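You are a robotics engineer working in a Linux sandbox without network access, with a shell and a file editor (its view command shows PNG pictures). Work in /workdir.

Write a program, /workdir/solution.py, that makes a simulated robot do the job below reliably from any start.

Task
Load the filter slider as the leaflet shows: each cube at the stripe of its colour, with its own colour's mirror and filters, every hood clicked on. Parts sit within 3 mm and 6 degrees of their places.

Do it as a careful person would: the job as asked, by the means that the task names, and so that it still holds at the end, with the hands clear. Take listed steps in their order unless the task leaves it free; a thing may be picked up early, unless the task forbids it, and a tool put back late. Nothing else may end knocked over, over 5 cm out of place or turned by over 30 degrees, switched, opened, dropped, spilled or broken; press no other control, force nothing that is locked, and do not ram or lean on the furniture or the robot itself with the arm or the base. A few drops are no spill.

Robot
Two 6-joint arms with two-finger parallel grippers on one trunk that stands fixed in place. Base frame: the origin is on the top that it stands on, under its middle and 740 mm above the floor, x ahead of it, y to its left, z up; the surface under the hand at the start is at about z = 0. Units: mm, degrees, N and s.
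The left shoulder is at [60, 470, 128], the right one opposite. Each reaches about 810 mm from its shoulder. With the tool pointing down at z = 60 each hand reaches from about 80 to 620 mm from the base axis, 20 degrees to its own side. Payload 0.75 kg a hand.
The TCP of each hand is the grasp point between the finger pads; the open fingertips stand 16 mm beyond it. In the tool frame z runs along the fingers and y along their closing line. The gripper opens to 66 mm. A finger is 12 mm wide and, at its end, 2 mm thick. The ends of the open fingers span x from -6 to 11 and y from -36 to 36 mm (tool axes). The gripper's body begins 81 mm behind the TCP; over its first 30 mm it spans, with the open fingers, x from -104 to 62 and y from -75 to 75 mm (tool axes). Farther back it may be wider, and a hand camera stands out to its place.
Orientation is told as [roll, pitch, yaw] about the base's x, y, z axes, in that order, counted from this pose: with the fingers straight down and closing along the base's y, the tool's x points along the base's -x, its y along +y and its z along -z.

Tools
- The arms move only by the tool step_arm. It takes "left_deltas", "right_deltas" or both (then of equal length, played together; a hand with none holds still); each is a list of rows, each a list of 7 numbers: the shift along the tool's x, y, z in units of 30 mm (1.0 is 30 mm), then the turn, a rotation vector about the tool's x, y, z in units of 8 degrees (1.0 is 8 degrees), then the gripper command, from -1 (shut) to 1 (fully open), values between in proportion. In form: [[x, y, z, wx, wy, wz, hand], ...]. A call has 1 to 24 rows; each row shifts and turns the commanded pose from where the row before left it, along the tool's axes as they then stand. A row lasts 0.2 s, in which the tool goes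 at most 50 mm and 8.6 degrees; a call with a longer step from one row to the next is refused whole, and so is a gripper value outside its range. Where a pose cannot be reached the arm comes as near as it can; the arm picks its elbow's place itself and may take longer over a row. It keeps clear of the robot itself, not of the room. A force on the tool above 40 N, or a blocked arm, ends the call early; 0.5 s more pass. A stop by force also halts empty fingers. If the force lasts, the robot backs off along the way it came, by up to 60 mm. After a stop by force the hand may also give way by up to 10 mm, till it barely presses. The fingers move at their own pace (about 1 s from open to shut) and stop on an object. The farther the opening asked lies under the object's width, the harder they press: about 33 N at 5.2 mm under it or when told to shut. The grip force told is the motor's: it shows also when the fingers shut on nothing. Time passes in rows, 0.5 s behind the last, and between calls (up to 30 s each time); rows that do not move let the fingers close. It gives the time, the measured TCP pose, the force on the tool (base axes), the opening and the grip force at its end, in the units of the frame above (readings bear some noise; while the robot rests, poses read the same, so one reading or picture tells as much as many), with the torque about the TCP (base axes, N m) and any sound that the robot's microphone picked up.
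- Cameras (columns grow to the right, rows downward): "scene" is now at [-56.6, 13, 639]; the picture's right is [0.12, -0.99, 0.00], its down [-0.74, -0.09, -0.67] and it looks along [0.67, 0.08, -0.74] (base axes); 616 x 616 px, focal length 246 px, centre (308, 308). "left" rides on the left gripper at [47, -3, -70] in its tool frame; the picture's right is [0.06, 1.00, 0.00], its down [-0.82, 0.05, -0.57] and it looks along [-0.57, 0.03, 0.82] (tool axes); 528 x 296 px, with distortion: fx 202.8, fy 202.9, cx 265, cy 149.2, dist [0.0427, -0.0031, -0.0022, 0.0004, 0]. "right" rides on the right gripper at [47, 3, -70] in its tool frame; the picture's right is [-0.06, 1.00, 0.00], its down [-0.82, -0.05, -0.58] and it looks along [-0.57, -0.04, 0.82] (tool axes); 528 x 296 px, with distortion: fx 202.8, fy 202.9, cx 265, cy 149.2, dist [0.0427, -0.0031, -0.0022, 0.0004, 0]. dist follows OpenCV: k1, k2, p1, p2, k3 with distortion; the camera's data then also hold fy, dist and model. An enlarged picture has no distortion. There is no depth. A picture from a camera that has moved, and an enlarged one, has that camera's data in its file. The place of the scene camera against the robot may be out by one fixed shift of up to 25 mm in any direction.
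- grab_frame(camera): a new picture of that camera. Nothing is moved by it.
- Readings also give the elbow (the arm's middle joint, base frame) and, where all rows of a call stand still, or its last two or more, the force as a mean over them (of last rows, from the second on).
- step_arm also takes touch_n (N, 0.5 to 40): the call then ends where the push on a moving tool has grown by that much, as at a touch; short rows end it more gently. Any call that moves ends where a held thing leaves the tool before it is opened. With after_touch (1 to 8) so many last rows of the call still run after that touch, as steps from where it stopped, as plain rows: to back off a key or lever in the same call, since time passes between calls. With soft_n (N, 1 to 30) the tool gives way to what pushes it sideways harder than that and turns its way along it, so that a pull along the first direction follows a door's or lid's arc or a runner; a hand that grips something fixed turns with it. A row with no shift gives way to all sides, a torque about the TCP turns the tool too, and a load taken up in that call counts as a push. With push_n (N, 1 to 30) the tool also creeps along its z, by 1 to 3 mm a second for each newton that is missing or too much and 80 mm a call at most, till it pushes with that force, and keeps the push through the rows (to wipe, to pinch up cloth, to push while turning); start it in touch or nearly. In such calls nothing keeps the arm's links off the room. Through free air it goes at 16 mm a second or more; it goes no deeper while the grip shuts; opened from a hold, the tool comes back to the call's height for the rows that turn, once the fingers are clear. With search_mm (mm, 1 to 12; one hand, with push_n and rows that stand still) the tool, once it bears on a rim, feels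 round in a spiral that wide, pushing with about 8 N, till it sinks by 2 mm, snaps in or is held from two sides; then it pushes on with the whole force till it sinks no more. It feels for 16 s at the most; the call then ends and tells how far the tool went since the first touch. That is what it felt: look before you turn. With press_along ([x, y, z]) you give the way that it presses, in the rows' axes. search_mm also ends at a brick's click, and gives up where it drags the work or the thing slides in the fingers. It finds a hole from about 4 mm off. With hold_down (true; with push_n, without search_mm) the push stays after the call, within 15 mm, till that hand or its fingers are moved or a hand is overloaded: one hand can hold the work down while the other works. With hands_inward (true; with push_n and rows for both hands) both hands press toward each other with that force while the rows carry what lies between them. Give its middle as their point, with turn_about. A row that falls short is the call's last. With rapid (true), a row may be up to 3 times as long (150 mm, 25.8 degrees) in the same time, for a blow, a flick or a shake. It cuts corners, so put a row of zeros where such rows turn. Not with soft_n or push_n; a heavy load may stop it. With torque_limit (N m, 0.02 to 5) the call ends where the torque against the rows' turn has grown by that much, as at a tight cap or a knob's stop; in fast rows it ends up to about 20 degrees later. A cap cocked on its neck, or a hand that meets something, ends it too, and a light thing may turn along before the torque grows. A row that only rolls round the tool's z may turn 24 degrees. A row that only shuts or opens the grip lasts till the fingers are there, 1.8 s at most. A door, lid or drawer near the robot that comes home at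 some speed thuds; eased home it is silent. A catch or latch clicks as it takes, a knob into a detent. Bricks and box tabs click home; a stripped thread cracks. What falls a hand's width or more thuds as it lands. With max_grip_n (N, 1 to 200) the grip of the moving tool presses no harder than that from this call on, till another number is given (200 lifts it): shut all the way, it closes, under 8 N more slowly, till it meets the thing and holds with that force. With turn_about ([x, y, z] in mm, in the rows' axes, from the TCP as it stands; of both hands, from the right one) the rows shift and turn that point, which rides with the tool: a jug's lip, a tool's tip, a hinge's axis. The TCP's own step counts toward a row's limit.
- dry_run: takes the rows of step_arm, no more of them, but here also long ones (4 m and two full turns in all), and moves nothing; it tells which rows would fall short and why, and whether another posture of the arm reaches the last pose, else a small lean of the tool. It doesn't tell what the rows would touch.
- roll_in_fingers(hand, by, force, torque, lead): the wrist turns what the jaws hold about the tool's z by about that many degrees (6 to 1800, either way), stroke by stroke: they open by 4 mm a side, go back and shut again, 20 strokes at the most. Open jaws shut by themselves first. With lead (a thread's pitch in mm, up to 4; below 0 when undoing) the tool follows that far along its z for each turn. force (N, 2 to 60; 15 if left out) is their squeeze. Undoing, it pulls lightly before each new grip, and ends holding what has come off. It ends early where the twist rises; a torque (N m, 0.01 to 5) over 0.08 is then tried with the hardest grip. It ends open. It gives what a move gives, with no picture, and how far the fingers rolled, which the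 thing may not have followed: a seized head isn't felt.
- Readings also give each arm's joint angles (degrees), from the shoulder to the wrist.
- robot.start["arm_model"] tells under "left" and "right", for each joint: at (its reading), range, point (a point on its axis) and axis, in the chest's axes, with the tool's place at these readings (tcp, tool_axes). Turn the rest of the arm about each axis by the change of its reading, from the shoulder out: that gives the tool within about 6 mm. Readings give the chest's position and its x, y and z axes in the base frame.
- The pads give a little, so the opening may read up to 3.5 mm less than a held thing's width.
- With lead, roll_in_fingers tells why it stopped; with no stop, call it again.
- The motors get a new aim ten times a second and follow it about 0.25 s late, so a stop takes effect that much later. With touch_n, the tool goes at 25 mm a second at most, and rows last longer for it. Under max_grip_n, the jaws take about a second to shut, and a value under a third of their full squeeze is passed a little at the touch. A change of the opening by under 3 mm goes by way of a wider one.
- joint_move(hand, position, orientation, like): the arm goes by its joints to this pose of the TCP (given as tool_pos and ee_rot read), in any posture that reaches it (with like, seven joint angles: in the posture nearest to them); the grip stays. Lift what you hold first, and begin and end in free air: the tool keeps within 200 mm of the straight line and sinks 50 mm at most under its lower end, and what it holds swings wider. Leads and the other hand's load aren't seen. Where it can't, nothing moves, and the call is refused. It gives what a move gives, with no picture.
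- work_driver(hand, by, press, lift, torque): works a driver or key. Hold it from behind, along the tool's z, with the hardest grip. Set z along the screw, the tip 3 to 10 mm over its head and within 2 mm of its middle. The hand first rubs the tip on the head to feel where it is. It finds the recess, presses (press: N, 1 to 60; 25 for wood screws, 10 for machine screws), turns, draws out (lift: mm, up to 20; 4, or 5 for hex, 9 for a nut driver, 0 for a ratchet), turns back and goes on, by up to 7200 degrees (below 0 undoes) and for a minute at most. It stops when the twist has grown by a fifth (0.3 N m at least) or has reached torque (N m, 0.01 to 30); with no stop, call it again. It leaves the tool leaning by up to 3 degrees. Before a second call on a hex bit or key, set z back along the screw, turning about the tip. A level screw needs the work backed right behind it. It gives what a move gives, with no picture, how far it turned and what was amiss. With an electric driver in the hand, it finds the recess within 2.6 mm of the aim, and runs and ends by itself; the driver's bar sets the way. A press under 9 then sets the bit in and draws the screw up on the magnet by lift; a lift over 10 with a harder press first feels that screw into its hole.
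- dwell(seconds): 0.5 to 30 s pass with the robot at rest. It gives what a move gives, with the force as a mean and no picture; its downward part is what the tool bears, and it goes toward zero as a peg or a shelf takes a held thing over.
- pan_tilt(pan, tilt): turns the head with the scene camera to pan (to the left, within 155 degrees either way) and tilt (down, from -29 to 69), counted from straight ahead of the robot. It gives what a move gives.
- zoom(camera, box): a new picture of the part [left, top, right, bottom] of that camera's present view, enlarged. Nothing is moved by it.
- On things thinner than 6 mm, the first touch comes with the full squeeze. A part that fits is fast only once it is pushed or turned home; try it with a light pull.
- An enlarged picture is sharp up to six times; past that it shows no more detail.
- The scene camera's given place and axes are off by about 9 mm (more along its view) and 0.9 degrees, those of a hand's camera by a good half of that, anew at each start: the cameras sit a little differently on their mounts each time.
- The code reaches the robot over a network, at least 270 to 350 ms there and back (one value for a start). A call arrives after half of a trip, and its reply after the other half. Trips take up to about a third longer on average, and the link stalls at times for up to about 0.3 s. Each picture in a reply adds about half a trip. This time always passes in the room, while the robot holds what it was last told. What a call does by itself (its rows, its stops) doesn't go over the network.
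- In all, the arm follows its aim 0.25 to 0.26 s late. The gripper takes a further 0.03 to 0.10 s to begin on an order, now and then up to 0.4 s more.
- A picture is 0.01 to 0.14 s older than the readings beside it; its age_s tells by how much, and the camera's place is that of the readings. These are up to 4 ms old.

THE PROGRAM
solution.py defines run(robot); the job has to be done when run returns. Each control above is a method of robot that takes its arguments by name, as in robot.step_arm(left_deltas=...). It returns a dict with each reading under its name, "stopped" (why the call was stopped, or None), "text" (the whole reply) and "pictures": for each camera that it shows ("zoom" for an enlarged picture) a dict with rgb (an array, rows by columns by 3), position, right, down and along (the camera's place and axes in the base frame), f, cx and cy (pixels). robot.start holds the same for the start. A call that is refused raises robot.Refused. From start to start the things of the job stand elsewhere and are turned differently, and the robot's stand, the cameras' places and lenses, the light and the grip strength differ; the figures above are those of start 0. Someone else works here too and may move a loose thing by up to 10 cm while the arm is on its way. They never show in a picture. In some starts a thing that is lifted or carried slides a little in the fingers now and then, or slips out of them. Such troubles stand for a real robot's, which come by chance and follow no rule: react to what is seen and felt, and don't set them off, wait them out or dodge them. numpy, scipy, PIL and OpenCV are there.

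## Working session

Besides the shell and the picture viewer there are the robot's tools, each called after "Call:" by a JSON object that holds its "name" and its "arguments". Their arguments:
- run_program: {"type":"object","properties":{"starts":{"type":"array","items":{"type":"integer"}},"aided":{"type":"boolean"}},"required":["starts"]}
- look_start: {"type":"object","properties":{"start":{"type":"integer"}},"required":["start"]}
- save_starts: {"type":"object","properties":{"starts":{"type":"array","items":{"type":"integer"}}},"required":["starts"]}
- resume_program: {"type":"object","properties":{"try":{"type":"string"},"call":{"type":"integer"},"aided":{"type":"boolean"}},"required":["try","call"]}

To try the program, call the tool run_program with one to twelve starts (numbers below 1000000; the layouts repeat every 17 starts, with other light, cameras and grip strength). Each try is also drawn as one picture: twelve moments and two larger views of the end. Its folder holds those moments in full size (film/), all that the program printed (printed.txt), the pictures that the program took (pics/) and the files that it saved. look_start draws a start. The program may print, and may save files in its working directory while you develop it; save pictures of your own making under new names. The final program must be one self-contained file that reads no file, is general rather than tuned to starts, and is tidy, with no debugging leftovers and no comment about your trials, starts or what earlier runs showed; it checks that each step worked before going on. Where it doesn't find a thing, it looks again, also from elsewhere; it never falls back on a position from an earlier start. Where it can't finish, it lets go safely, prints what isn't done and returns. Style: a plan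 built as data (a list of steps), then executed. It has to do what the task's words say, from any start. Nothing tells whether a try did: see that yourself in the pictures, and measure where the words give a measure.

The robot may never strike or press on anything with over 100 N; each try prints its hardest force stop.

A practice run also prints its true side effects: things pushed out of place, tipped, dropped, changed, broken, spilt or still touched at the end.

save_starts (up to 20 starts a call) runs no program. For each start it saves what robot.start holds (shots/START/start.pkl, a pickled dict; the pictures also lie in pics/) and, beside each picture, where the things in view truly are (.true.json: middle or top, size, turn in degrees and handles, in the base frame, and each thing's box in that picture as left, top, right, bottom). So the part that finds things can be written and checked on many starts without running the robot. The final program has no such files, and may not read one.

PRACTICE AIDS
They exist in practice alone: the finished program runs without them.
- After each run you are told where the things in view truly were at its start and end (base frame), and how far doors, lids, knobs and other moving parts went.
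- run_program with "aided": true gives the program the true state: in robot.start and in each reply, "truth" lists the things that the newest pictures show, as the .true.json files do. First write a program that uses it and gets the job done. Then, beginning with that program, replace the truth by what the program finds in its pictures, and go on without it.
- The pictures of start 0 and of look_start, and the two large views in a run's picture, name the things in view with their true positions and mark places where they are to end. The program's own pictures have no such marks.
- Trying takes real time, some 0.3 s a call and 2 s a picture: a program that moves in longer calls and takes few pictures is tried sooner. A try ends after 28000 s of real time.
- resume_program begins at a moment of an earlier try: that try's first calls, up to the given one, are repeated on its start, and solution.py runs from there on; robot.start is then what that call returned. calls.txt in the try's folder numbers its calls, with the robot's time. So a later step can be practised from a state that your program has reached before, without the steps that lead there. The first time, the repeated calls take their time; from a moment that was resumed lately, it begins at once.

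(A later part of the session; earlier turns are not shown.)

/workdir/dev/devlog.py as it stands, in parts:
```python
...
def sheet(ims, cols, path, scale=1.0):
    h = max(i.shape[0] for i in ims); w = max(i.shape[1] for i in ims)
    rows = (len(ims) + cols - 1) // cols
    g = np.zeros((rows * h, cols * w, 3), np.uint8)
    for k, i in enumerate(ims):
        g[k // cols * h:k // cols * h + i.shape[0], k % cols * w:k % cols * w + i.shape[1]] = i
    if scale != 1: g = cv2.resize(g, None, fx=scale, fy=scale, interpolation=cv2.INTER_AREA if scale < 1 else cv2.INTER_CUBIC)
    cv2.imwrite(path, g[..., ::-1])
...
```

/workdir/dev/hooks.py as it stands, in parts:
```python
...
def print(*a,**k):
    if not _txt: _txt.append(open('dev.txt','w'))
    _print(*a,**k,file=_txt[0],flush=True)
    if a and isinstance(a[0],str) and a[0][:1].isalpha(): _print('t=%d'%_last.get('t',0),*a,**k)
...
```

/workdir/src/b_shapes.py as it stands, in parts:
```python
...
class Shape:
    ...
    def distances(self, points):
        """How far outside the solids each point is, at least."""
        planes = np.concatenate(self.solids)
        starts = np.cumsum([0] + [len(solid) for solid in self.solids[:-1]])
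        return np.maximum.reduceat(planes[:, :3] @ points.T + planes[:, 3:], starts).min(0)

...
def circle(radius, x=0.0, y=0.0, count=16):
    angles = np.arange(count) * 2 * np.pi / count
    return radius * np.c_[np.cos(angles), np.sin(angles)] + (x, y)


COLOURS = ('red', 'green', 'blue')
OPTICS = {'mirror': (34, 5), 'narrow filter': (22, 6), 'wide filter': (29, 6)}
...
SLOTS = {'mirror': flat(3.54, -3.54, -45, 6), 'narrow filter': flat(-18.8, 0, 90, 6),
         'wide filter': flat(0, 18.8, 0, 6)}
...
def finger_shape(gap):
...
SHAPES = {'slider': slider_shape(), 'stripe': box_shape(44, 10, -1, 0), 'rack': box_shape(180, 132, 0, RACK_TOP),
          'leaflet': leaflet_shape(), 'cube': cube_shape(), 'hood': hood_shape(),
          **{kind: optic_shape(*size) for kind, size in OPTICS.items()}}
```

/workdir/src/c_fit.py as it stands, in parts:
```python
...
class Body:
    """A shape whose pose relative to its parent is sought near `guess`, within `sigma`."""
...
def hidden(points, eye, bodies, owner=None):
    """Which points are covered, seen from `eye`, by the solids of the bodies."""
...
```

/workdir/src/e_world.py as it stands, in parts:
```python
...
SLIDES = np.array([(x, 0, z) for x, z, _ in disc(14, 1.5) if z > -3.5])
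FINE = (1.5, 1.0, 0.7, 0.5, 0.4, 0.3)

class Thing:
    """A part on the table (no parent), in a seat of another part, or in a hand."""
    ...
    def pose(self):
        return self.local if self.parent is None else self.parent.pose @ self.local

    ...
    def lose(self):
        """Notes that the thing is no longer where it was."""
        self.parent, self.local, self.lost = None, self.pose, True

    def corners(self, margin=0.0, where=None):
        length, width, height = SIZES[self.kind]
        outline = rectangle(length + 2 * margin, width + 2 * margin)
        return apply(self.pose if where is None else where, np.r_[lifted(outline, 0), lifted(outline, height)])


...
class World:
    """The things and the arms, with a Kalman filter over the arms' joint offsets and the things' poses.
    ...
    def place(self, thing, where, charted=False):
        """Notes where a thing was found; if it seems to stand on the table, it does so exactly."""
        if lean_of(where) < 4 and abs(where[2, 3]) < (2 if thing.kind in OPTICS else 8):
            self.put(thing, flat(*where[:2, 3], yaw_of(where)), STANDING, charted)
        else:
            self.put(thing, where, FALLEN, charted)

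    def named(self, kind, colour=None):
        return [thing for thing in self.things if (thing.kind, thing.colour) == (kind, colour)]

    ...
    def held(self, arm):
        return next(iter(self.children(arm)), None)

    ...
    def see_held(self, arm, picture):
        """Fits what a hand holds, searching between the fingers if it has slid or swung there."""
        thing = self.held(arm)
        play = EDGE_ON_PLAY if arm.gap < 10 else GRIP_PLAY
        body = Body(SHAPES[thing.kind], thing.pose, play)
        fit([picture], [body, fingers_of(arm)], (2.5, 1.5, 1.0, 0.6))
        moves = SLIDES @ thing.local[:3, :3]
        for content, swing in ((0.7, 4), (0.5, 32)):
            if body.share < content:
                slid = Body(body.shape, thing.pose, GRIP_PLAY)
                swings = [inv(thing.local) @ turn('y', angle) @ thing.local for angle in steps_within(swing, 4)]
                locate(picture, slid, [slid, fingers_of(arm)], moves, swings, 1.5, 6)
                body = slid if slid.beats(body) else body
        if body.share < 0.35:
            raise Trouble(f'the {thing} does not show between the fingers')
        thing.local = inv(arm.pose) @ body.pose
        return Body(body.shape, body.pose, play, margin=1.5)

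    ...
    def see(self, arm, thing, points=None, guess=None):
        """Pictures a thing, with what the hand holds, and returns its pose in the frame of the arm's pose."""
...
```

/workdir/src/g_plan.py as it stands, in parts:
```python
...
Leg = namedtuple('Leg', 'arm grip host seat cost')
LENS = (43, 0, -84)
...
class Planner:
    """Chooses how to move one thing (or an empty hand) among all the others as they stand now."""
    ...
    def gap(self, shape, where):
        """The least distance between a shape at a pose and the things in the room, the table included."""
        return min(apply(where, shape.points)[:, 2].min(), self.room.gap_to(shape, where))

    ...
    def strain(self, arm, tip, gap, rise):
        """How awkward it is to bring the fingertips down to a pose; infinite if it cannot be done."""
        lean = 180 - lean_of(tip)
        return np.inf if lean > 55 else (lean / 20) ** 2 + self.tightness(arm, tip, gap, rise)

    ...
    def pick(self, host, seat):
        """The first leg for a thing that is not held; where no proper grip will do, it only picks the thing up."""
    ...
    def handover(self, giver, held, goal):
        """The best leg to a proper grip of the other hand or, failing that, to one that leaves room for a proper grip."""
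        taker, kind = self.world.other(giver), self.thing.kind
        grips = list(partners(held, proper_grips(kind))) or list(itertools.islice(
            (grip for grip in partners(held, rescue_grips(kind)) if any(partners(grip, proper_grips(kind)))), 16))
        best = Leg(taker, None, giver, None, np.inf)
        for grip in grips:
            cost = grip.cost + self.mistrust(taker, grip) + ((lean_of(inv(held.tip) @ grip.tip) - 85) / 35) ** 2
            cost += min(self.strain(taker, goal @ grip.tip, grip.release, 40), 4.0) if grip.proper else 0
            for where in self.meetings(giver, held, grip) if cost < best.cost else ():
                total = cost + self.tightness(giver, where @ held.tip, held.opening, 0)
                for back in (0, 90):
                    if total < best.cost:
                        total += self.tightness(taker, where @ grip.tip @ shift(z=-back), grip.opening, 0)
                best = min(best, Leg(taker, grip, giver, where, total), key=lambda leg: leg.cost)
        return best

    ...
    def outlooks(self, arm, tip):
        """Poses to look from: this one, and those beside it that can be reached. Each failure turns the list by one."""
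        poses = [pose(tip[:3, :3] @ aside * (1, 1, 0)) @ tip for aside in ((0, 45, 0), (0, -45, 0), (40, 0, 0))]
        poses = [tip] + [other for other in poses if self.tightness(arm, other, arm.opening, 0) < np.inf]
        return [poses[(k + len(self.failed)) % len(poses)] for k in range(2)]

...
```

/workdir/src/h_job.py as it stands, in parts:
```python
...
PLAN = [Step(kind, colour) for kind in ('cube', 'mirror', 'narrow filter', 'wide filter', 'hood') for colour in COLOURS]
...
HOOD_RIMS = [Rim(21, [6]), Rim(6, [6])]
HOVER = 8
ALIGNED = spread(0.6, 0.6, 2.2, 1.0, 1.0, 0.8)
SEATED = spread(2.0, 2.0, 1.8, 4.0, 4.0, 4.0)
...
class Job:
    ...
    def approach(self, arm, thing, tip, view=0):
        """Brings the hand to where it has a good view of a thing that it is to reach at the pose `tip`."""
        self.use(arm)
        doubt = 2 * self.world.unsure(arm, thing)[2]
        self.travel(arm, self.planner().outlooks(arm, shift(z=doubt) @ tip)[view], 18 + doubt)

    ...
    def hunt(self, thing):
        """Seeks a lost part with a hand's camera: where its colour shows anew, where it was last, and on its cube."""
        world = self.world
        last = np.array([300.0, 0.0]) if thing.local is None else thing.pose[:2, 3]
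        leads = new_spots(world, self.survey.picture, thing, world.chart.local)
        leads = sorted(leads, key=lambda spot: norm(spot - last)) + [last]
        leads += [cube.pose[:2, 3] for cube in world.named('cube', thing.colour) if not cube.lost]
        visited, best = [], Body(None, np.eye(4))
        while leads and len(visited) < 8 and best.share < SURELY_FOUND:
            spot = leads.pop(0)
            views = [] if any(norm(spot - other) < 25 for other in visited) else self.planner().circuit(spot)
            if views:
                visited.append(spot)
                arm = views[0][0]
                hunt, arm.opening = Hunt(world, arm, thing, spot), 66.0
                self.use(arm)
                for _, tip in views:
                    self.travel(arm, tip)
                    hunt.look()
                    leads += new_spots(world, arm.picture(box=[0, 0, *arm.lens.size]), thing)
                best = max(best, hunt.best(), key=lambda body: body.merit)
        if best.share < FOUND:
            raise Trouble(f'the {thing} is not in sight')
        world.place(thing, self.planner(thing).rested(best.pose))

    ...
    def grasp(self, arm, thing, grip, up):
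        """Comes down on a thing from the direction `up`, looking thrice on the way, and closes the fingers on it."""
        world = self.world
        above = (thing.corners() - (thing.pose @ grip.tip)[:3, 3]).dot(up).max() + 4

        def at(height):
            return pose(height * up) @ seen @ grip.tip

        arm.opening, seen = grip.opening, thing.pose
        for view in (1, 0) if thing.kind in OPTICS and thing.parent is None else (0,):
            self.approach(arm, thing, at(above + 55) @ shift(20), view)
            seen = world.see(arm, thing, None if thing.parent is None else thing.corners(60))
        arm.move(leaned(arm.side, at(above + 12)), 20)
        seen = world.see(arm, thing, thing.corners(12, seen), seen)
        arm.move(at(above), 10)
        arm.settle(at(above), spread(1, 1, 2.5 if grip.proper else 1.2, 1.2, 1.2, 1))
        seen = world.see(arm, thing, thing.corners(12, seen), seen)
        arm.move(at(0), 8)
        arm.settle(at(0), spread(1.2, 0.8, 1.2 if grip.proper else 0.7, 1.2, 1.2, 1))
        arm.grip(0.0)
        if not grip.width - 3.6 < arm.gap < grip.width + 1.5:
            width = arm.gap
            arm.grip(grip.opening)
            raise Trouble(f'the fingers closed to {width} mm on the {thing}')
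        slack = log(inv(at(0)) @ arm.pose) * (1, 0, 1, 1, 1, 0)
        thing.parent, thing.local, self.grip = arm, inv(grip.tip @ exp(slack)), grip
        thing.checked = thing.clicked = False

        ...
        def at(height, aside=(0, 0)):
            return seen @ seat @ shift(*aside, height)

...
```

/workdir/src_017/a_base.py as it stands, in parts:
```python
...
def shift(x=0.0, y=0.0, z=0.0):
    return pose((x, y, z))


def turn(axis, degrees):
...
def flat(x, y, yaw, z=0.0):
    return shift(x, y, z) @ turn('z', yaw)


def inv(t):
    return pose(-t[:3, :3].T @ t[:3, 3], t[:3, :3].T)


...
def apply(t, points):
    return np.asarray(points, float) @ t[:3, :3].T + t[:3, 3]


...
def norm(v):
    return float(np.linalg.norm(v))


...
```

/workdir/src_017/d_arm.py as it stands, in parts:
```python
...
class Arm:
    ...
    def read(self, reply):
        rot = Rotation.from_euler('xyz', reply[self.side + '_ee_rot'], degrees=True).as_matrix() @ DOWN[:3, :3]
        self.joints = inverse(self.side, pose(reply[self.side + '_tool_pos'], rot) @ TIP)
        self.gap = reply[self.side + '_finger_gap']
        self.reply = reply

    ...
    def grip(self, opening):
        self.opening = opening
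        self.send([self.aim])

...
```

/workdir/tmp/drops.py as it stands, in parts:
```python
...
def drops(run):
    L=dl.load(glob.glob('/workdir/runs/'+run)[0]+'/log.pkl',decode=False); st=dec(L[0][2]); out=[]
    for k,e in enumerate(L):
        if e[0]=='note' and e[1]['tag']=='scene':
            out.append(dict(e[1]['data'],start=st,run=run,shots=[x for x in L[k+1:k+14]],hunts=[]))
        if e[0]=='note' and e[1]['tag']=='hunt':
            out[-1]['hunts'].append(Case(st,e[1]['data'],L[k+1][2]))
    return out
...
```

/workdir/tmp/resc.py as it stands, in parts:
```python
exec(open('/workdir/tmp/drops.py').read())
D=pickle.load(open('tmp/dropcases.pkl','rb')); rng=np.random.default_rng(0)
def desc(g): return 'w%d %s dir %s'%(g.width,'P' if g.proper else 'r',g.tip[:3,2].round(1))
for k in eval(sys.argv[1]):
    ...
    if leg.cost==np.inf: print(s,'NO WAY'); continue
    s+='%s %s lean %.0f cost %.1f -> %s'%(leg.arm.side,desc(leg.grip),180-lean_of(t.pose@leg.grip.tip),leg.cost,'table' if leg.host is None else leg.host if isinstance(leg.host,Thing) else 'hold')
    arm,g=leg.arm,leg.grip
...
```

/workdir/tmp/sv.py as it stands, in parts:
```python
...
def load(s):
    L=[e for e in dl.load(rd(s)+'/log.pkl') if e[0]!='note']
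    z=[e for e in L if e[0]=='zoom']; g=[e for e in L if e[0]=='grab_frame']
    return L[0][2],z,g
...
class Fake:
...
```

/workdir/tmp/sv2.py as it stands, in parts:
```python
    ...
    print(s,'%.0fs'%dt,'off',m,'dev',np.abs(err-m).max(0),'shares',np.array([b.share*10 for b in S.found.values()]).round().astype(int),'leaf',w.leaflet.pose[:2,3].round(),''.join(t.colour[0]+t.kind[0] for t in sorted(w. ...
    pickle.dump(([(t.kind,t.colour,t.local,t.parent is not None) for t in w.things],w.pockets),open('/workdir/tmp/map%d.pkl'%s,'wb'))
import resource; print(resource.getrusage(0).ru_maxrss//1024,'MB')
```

View /workdir/tmp/a.png

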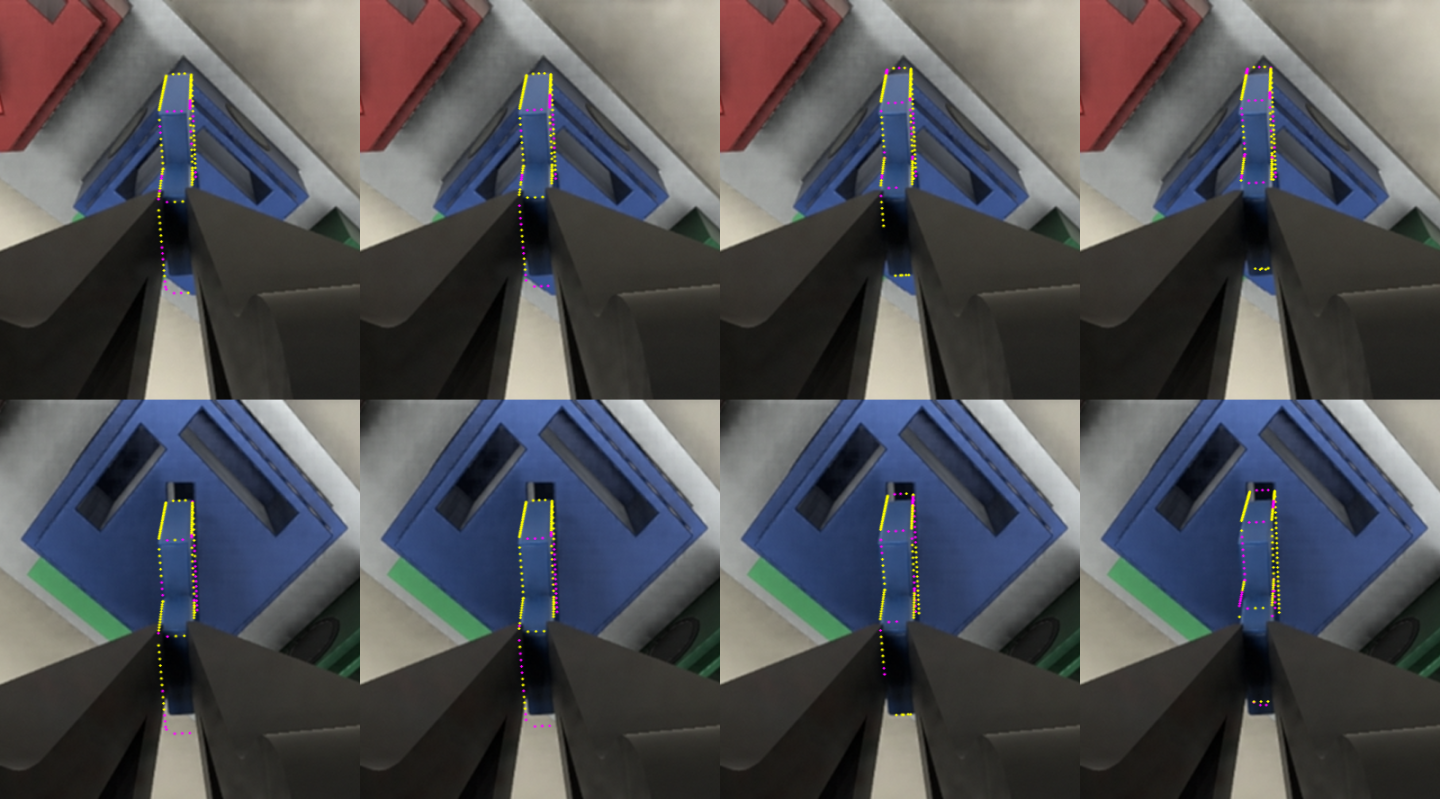

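```bash
cd /workdir; cp -r src src_018; python - <<'E'
def sub(path, old, new, n=1):
    s=open(path).read(); assert s.count(old)==n,(path,old,s.count(old)); open(path,'w').write(s.replace(old,new))
p='src/h_job.py'
sub(p,"outlooks(arm, shift(z=doubt) @ tip)[view]","outlooks(arm, tip @ shift(z=-doubt))[view]")
sub(p,"""        arm.opening, seen = grip.opening, thing.pose
        for view in (1, 0) if thing.kind in OPTICS and thing.parent is None else (0,):
            self.approach(arm, thing, at(above + 55) @ shift(20), view)
            seen = world.see(arm, thing, None if thing.parent is None else thing.corners(60))
""","""        arm.opening, seen = 66.0 if thing.parent is None else grip.opening, thing.pose
        for view in (1, 0) if thing.kind in OPTICS and thing.parent is None else (0,):
            self.approach(arm, thing, at(above + 55) @ shift(20), view)
            seen = world.see(arm, thing, None if thing.parent is None else thing.corners(60))
        arm.opening = grip.opening
""")
sub(p,"HOVER = 8\n","HOVER = 11\n")
sub(p,"""        leads = sorted(leads, key=lambda spot: norm(spot - last)) + [last]
""","""        leads = sorted(leads + [last], key=lambda spot: norm(spot - last) or 130)
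""")
sub('src/g_plan.py',"""            cost += min(self.strain(taker""","""            cost += 4 * hidden(SHAPES[kind].points, apply(grip.tip @ shift(z=-30), LENS), [fingers]).mean()
            cost += min(self.strain(taker""")
sub('src/g_plan.py',"""        best = Leg(taker, None, giver, None, np.inf)
""","""        best, fingers = Leg(taker, None, giver, None, np.inf), Body(finger_shape(held.width), held.tip)
""")
sub('src/e_world.py',"""        moves = SLIDES @ thing.local[:3, :3]
""","""        pinched = [body.shape.distances(apply(inv(thing.local), PINCH - slide)).min() < 0 for slide in SLIDES]
        moves = SLIDES[np.array(pinched) | ~SLIDES.any(1)] @ thing.local[:3, :3]
""")
sub('src/e_world.py',"FINE = (","PINCH = np.array([(x, 0, -1.5) for x in (-4, 0, 4)])\nFINE = (")
E
python - <<'E'
exec(open('/workdir/tmp/sv.py').read())
print((~SLIDES.any(1)).sum(),len(SLIDES))
E
cat > tmp/mc.py <<'E'
exec(open('/workdir/tmp/drops.py').read())
rng=np.random.default_rng(int(sys.argv[1])); F=Fake(100)
def desc(g): return 'w%d %s dir %s'%(g.width,'P' if g.proper else 'r',g.tip[:3,2].round(1))
def world(s):
    w=World(F); T,w.pockets=pickle.load(open('tmp/map%d.pkl'%s,'rb')); w.things=w.things[:9]
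    for k,(kind,col,local,inrack) in enumerate(T):
        if k<9: w.things[k].local=local; w.things[k].lost=False
        else: w.things.append(Thing(kind,col,local,w.rack))
    for c in COLOURS: t=w.named('cube',c)[0]; t.parent,t.local=w.slider,w.pockets[c]
    k=rng.integers(3,12)
    for st in PLAN[3:k]: t=w.named(*st)[0]; t.parent,t.local=w.named('cube',st.colour)[0],SLOTS[st.kind]
    t=w.named(*PLAN[k])[0]; t.lose(); return w,t
res=[]; bad=[]
while len(res)<int(sys.argv[2]):
    s=rng.integers(100,117); w,t=world(s); host,seat=w.named('cube',t.colour)[0],SLOTS[t.kind]; P=Planner(w,t)
    a,b=t.pose[:2,3],host.pose[:2,3]; xy=a+(b-a)*np.clip(rng.uniform(-.3,1.3),0,1)+rng.normal(0,45,2)
    lie=rng.choice(3,p=(.62,.19,.19)); R=(turn('x',90),turn('y',90),np.eye(4))[lie]
    where=flat(*xy,rng.uniform(0,360))@R@shift(z=-20); pts=apply(where,SHAPES[t.kind].points); where=shift(z=-pts[:,2].min())@where
    sup=next((z for z in (45,18,14) if P.room.distances(np.array([[*xy,z-.5]]))[0]<-2),0)
    where=shift(z=sup+(1.2 if lie==2 else 0))@where
    if P.gap(SHAPES[t.kind],where)<-.1: continue
    w.place(t,where); t0=time.time(); leg=Planner(w,t).pick(host,seat); res.append(leg.cost)
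    if leg.cost>12:
        print(s,t,('flat','edge','up')[lie],xy.round(),'on',sup,'cost %.1f'%leg.cost,leg.grip and desc(leg.grip),'leaflet',w.leaflet.pose[:2,3].round(),'%.0fs'%(time.time()-t0),flush=True)
        if leg.cost==np.inf: bad.append(([(u.kind,u.colour,u.pose) for u in w.things],w.things.index(t)))
res=np.array(res); print('inf',np.isinf(res).mean(),'>12',(res>12).mean())
ims=[]
for T,k in bad[:12]:
    im=np.full((400,400,3),255,np.uint8); c=T[k][2][:2,3]
    for j,(kind,col,p) in enumerate(T):
        for q in apply(p,SHAPES[kind].points): cv2.circle(im,(int(200-(q[1]-c[1])*1.3),int(200-(q[0]-c[0])*1.3)),1,(255,0,0) if j==k else (90,90,90),-1)
    im[-1]=im[:,-1]=0; ims.append(im)
if ims: dl.sheet(ims,4,'tmp/mc%s.png'%sys.argv[1])
E
python tmp/mc.py 1 70 > tmp/r1.txt 2>&1 & python tmp/mc.py 2 70 > tmp/r2.txt 2>&1; wait; cat tmp/r1.txt tmp/r2.txt
```

```text
1 194
114 blue wide filter flat [387. 286.] on 0 cost 12.7 w44 r dir [-0. -1.  0.] leaflet [585.  26.] 12s
116 green wide filter flat [357.  49.] on 0 cost inf None leaflet [508.   1.] 8s
115 blue wide filter flat [247. 153.] on 0 cost 12.7 w44 r dir [-0. -1.  0.] leaflet [574.  67.] 13s
inf 0.014285714285714285 >12 0.04285714285714286
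100 blue wide filter flat [292.  77.] on 0 cost 12.8 w44 r dir [-0. -1.  0.] leaflet [504.  34.] 18s
113 blue mirror flat [81. 42.] on 0 cost inf None leaflet [377. 115.] 24s
105 blue narrow filter edge [421. 232.] on 0 cost 14.0 w6 r dir [1. 0. 0.] leaflet [493.  -4.] 6s
103 green wide filter flat [318. 269.] on 0 cost 12.8 w44 r dir [-0. -1.  0.] leaflet [437. 149.] 10s
114 green mirror flat [470. 266.] on 0 cost 12.9 w44 r dir [-0. -1.  0.] leaflet [585.  26.] 7s
inf 0.014285714285714285 >12 0.07142857142857142
```

```bash
cd /workdir && ls && wc -l src/*.py && cat dev/build.py
```

```text
dev
pics
runs
shots
solution.py
src
src_014
src_015
src_016
src_017
src_018
start0
tmp
   86 src/a_base.py
  215 src/b_shapes.py
  276 src/c_fit.py
  209 src/d_arm.py
  239 src/e_world.py
  162 src/f_survey.py
   97 src/f_tumble.py
  249 src/g_plan.py
  365 src/h_job.py
 1898 total
import sys,glob
src='\n\n'.join(open(f).read().rstrip('\n')+'\n' for f in sorted(glob.glob('/workdir/src/*.py')))
for f in sys.argv[1:]: src+='\n\n'+open(f).read()
open('/workdir/solution.py','w').write(src)
```

```bash
cd /workdir && cat src/h_job.py
```

```text
# ---------------------------------------------------------------- the job

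Step = namedtuple('Step', 'kind colour')
PLAN = [Step(kind, colour) for kind in ('cube', 'mirror', 'narrow filter', 'wide filter', 'hood') for colour in COLOURS]
Rim = namedtuple('Rim', 'height probes')
RIMS = {'slider': [Rim(5, [6])], 'rack': [Rim(13, [6, 12])], 'cube': [Rim(30, [6, 15])]}
HOOD_RIMS = [Rim(21, [6]), Rim(6, [6])]
HOVER = 11
ALIGNED = spread(0.6, 0.6, 2.2, 1.0, 1.0, 0.8)
SEATED = spread(2.0, 2.0, 1.8, 4.0, 4.0, 4.0)
NUDGES = np.array([(0, 0), (0, 0), (1, 0), (-1, 0), (0, 0.8), (0, -0.8)])
MOST_TROUBLES, MOST_MOVES = 10, 40


class Job:
    """Carries out the steps, and sorts things out when one goes wrong."""

    def __init__(self, robot):
        self.robot = robot
        self.world = World(robot)
        self.survey = None
        self.busy = None
        self.grip = None
        self.failed = []

    # ------------------------------------------------------------ getting about and looking round

    def planner(self, thing=None):
        return Planner(self.world, thing, self.failed)

    def begin(self):
        """Parks the arms, measures their cameras and surveys the table; what is not seen is looked at anew."""
        world = self.world
        for arm in world.arms:
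            arm.anchor(max(0.0, 240 - arm.pose[2, 3]))
            arm.move(parking(arm))
        for arm in world.arms:
            for yaw in (30, -30, 60, 0):
                if arm.find_fingers():
                    break
                arm.move(parking(arm) @ turn('z', yaw))
            else:
                raise Trouble(f'the {arm.side} fingers do not show in their camera')
        for pan, tilt in ((0, 48), (8, 44), (-8, 52)):
            self.robot.pan_tilt(pan=pan, tilt=tilt)
            self.survey = Survey(world, None)
            if all(thing in self.survey.found for thing in (world.slider, world.rack, world.leaflet)):
                return self.survey.read_colours()
        raise Trouble('the slider, the rack or the leaflet does not show')

    def use(self, arm):
        """Parks the arm that worked last, unless it is this one."""
        if self.busy not in (arm, None):
            self.travel(self.busy, parking(self.busy))
        self.busy = arm

    def travel(self, arm, goal, margin=20.0):
        goal = leaned(arm.side, goal)
        for stop in self.planner().way(arm, goal, margin):
            if np.abs(log(inv(arm.pose) @ stop) / spread(4, 4, 4, 2, 2, 2)).max() > 1:
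                arm.move(stop)

    def approach(self, arm, thing, tip, view=0):
        """Brings the hand to where it has a good view of a thing that it is to reach at the pose `tip`."""
        self.use(arm)
        doubt = 2 * self.world.unsure(arm, thing)[2]
        self.travel(arm, self.planner().outlooks(arm, tip @ shift(z=-doubt))[view], 18 + doubt)

    def inspect(self, thing):
        """Looks at a thing that was put in its seat, from other sides too if it does not seem to be home."""
        corners, sightings = thing.corners(), []
        above = (*corners.mean(0)[:2], corners[:, 2].max() + 30)
        yaws = yaw_of(thing.pose) + np.arange(45, 360, 90)
        for arm, tip in self.planner().viewpoints(self.world.arms, above, yaws, 35)[:3]:
            arm.opening = 66.0
            self.approach(arm, thing, tip)
            off = self.world.see_seated(arm, thing)
            if off is not None and is_small(off):
                thing.checked = True
                return
            sightings += [] if off is None else [off]
        if len(sightings) < 2:
            thing.lose()
            raise Trouble(f'the {thing} does not show in its seat')
        thing.local, thing.checked = thing.local @ sightings[-1], True

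    def hunt(self, thing):
        """Seeks a lost part with a hand's camera: where its colour shows anew, where it was last, and on its cube."""
        world = self.world
        last = np.array([300.0, 0.0]) if thing.local is None else thing.pose[:2, 3]
        leads = new_spots(world, self.survey.picture, thing, world.chart.local)
        leads = sorted(leads + [last], key=lambda spot: norm(spot - last) or 130)
        leads += [cube.pose[:2, 3] for cube in world.named('cube', thing.colour) if not cube.lost]
        visited, best = [], Body(None, np.eye(4))
        while leads and len(visited) < 8 and best.share < SURELY_FOUND:
            spot = leads.pop(0)
            views = [] if any(norm(spot - other) < 25 for other in visited) else self.planner().circuit(spot)
            if views:
                visited.append(spot)
                arm = views[0][0]
                hunt, arm.opening = Hunt(world, arm, thing, spot), 66.0
                self.use(arm)
                for _, tip in views:
                    self.travel(arm, tip)
                    hunt.look()
                    leads += new_spots(world, arm.picture(box=[0, 0, *arm.lens.size]), thing)
                best = max(best, hunt.best(), key=lambda body: body.merit)
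        if best.share < FOUND:
            raise Trouble(f'the {thing} is not in sight')
        world.place(thing, self.planner(thing).rested(best.pose))

    # ------------------------------------------------------------ taking and leaving

    def grasp(self, arm, thing, grip, up):
        """Comes down on a thing from the direction `up`, looking thrice on the way, and closes the fingers on it."""
        world = self.world
        above = (thing.corners() - (thing.pose @ grip.tip)[:3, 3]).dot(up).max() + 4

        def at(height):
            return pose(height * up) @ seen @ grip.tip

        arm.opening, seen = 66.0 if thing.parent is None else grip.opening, thing.pose
        for view in (1, 0) if thing.kind in OPTICS and thing.parent is None else (0,):
            self.approach(arm, thing, at(above + 55) @ shift(20), view)
            seen = world.see(arm, thing, None if thing.parent is None else thing.corners(60))
        arm.opening = grip.opening
        arm.move(leaned(arm.side, at(above + 12)), 20)
        seen = world.see(arm, thing, thing.corners(12, seen), seen)
        arm.move(at(above), 10)
        arm.settle(at(above), spread(1, 1, 2.5 if grip.proper else 1.2, 1.2, 1.2, 1))
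        seen = world.see(arm, thing, thing.corners(12, seen), seen)
        arm.move(at(0), 8)
        arm.settle(at(0), spread(1.2, 0.8, 1.2 if grip.proper else 0.7, 1.2, 1.2, 1))
        arm.grip(0.0)
        if not grip.width - 3.6 < arm.gap < grip.width + 1.5:
            width = arm.gap
            arm.grip(grip.opening)
            raise Trouble(f'the fingers closed to {width} mm on the {thing}')
        slack = log(inv(at(0)) @ arm.pose) * (1, 0, 1, 1, 1, 0)
        thing.parent, thing.local, self.grip = arm, inv(grip.tip @ exp(slack)), grip
        thing.checked = thing.clicked = False

    def take(self, arm, thing, grip):
        closing = (thing.pose @ grip.tip)[:3, 1]
        up = (0, 0, 1) - closing[2] * closing
        self.grasp(arm, thing, grip, up / norm(up))
        arm.move(leaned(arm.side, shift(z=40) @ arm.pose), 8, free=False)
        self.world.see_held(arm, arm.picture(thing.corners(12)))

    def hand_over(self, giver, taker, thing, grip, where):
        """Holds the thing out at a pose, where the other hand takes it."""
        world, given = self.world, self.grip
        self.use(giver)
        self.travel(giver, where @ inv(thing.local))
        world.see_held(giver, giver.picture(thing.corners(12)))
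        in_hand = thing.local
        world.put(thing, thing.pose, FALLEN)
        world.waiting, self.busy = giver, taker
        try:
            self.grasp(taker, thing, grip, -(thing.pose @ grip.tip)[:3, 2])
            giver.grip(given.release)
        finally:
            if thing.parent is None:
                thing.parent, thing.local = giver, in_hand
            world.waiting, self.busy = thing.parent, world.other(thing.parent)
            try:
                self.busy.move(self.busy.pose @ shift(z=-60), 10)
                self.use(thing.parent)
            finally:
                world.waiting = None
        world.see_held(taker, taker.picture(thing.corners(12)))

    def lower(self, arm, thing, where, pace, free=False):
        arm.move(where @ inv(thing.local), pace, free)

    def insert(self, arm, thing, host, seat):
        """Lines the held thing up over each rim of its seat in turn, pushes it home and lets go."""
        world = self.world
        rims = HOOD_RIMS if thing.kind == 'hood' else RIMS[host.kind]
        top = rims[0].height

        def at(height, aside=(0, 0)):
            return seen @ seat @ shift(*aside, height)

        def look():
            return world.see(arm, host, np.r_[thing.corners(4), thing.corners(16, at(top))[:4]], seen)

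        seen = host.pose
        self.approach(arm, host, at(top + 40) @ inv(thing.local))
        seen = world.see(arm, host, np.r_[thing.corners(4), thing.corners(45, at(0))])
        arm.move(leaned(arm.side, at(top + 20) @ inv(thing.local)), 20)
        seen, arm.heard = look(), False
        for rim, probes in rims:
            drift, hover = np.zeros(2), rim + (HOVER if thing.kind in OPTICS else 5)
            for nudge in NUDGES:
                aside = nudge - drift
                self.lower(arm, thing, at(hover, aside), 6, True)
                for _ in range(4):
                    arm.settle(at(hover, aside), ALIGNED, thing.local, 8)
                    seen = look()
                    if np.abs(log(inv(at(hover, aside)) @ thing.pose) / ALIGNED).max() < 1.3:
                        break
                for depth in probes:
                    self.lower(arm, thing, at(rim - depth, aside), 2.5)
                    seen = look() if depth == probes[0] else seen
                    reached = (inv(at(rim, aside)) @ thing.pose)[:3, 3]
                    if reached[2] > 1 - depth / 2:
                        break
                else:
                    break
                drift = np.clip(0.6 * reached[:2], -1.2, 1.2)
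                if thing.kind in OPTICS and abs(reached[2]) > 2:
                    # Seen edge on, a slide in the fingers hardly shows; where the foot met the rim tells it.
                    thing.local = inv(arm.pose) @ shift(z=-np.clip(reached[2], -2, 8)) @ thing.pose
            else:
                raise Trouble(f'the {thing} does not go into its place')
        self.push_home(arm, thing, at(0))
        self.let_go(arm, thing, host, seat)

    def push_home(self, arm, thing, where):
        """Pushes the held thing onto its seat; a hood harder and harder until it clicks."""
        for press in (3, 6, 9, 12) if thing.kind == 'hood' else (1,):
            self.lower(arm, thing, where @ shift(z=-press), 3)
            if arm.heard:
                break
        thing.clicked = arm.heard

    def press_again(self, thing):
        """Presses once more on a hood that sits right but was not heard; if it gives no click now, it had caught."""
        host, seat = thing.parent, thing.local
        for _, arm, grip in self.planner(thing).holds(proper_grips(thing.kind), thing.pose, True)[:1]:
            self.grasp(arm, thing, grip, np.array([0.0, 0.0, 1.0]))
            arm.heard = False
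            self.push_home(arm, thing, thing.pose)
            thing.clicked = True
            self.let_go(arm, thing, host, seat)

    def lay(self, arm, thing, where):
        self.use(arm)
        self.travel(arm, shift(z=30) @ where @ inv(thing.local))
        self.world.see_held(arm, arm.picture(thing.corners(12)))
        self.lower(arm, thing, shift(z=6) @ where, 8, True)
        self.lower(arm, thing, shift(z=-2) @ where, 3)
        self.let_go(arm, thing, None, where)

    def let_go(self, arm, thing, host, seat):
        if host is None:
            self.world.place(thing, seat)
        else:
            thing.parent, thing.local = host, seat
        arm.relax()
        arm.grip(self.grip.release)
        arm.move(leaned(arm.side, shift(z=36) @ arm.pose), 8, free=False)

    # ------------------------------------------------------------ steps

    def seat_for(self, step):
        if step.kind == 'cube':
            return self.world.slider, self.world.pockets[step.colour]
        return self.world.named('cube', step.colour)[0], HOOD_SEAT if step.kind == 'hood' else SLOTS[step.kind]

    def part_for(self, step):
        """The step's part. Of the hoods: the one that is there or held already, else a fallen one, else the nearest."""
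        if step.kind != 'hood':
            return self.world.named(*step)[0]
        cube = self.seat_for(step)[0]
        hoods = [hood for hood in self.world.named('hood') if hood.parent is cube or not isinstance(hood.parent, Thing)]
        return min(hoods, key=lambda hood: (hood.parent is None, hood.standing,
                                            0 if hood.lost else norm((hood.pose - cube.pose)[:3, 3])))

    def is_seated(self, step):
        thing, (host, seat) = self.part_for(step), self.seat_for(step)
        return thing.parent is host and thing.checked and is_small(inv(seat) @ thing.local)

    def is_done(self, step):
        return self.is_seated(step) and (step.kind != 'hood' or self.part_for(step).clicked)

    def advance(self, step):
        """Does the next thing that brings the step's part nearer to its seat."""
        thing, (host, seat) = self.part_for(step), self.seat_for(step)
        arm = thing.parent if isinstance(thing.parent, Arm) else None
        lost = [other for other in self.world.things if other.lost]
        if lost and not arm:
            return self.hunt(lost[0])
        if thing.parent is host and not thing.checked:
            return self.inspect(thing)
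        if self.is_seated(step):
            return self.press_again(thing)
        leg = self.planner(thing).carry(arm, self.grip, host, seat) if arm else self.planner(thing).pick(host, seat)
        if leg.cost == np.inf:
            raise Trouble(f'there is no way to bring the {thing} to its place')
        try:
            if not arm:
                self.take(leg.arm, thing, leg.grip)
            if leg.host is None:
                self.lay(leg.arm, thing, leg.seat)
            elif isinstance(leg.host, Thing):
                self.insert(leg.arm, thing, leg.host, leg.seat)
            elif leg.host is not leg.arm:
                self.hand_over(leg.host, leg.arm, thing, leg.grip, leg.seat)
        except Trouble:
            self.failed.append(leg)
            raise

    def regroup(self, step):
        """Backs off upward, notes what has left the hand, parks and looks at the table anew."""
        arm, (host, seat) = self.busy, self.seat_for(step)
        if arm:
            thing = self.world.held(arm)
            over_seat = thing and norm((thing.pose - host.pose @ seat)[:2, 3]) < 12
            arm.move(leaned(arm.side, shift(z=40) @ arm.pose), 8, free=False)
            if thing and arm.gap < 0.4 * self.grip.width:
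                if over_seat:
                    thing.parent, thing.local = host, seat
                else:
                    thing.lose()
            self.use(None)
            arm.anchor()
        self.survey = Survey(self.world, self.survey.picture.eye)

    def do(self, step):
        """Works at a step until it is seen to be done; tells whether it is."""
        troubles, troubled, self.failed = 0, False, []
        for _ in range(MOST_MOVES):
            try:
                if troubled:
                    self.regroup(step)
                    troubled = False
                self.advance(step)
            except (Trouble, self.robot.Refused) as trouble:
                print(f'{step.colour} {step.kind}: {trouble}')
                troubles, troubled = troubles + 1, True
            if self.is_done(step) or troubles > MOST_TROUBLES:
                break
        return self.is_done(step)

    def finish(self):
        """Sets down on a free spot what a hand still holds, and parks."""
        for arm in self.world.arms:
            thing = self.world.held(arm)
            if thing and arm.gap > 0.4 * self.grip.width:
                planner, lowest = self.planner(thing), apply(thing.pose, SHAPES[thing.kind].points)[:, 2].min()
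                rests = [shift(*(spot - thing.pose[:2, 3]), -lowest) @ thing.pose for spot in planner.free_spots(20)]
                self.lay(arm, thing, min(rests, key=lambda rest: planner.tightness(arm, rest @ inv(thing.local), 66, 40)))
        self.use(None)


def is_small(offset):
    return np.abs(log(offset) / SEATED).max() < 1


def parking(arm):
    return shift(260, 1.1 * SHOULDERS[arm.side][1], 290) @ DOWN


def run(robot):
    job, left = Job(robot), list(PLAN)
    try:
        job.begin()
        while left and job.do(left[0]):
            left.pop(0)
        job.finish()
    except (Trouble, robot.Refused) as trouble:
        print(trouble)
    print('Not done: ' + ', '.join(f'{colour} {kind}' for kind, colour in left) if left else 'The slider is loaded.')
```

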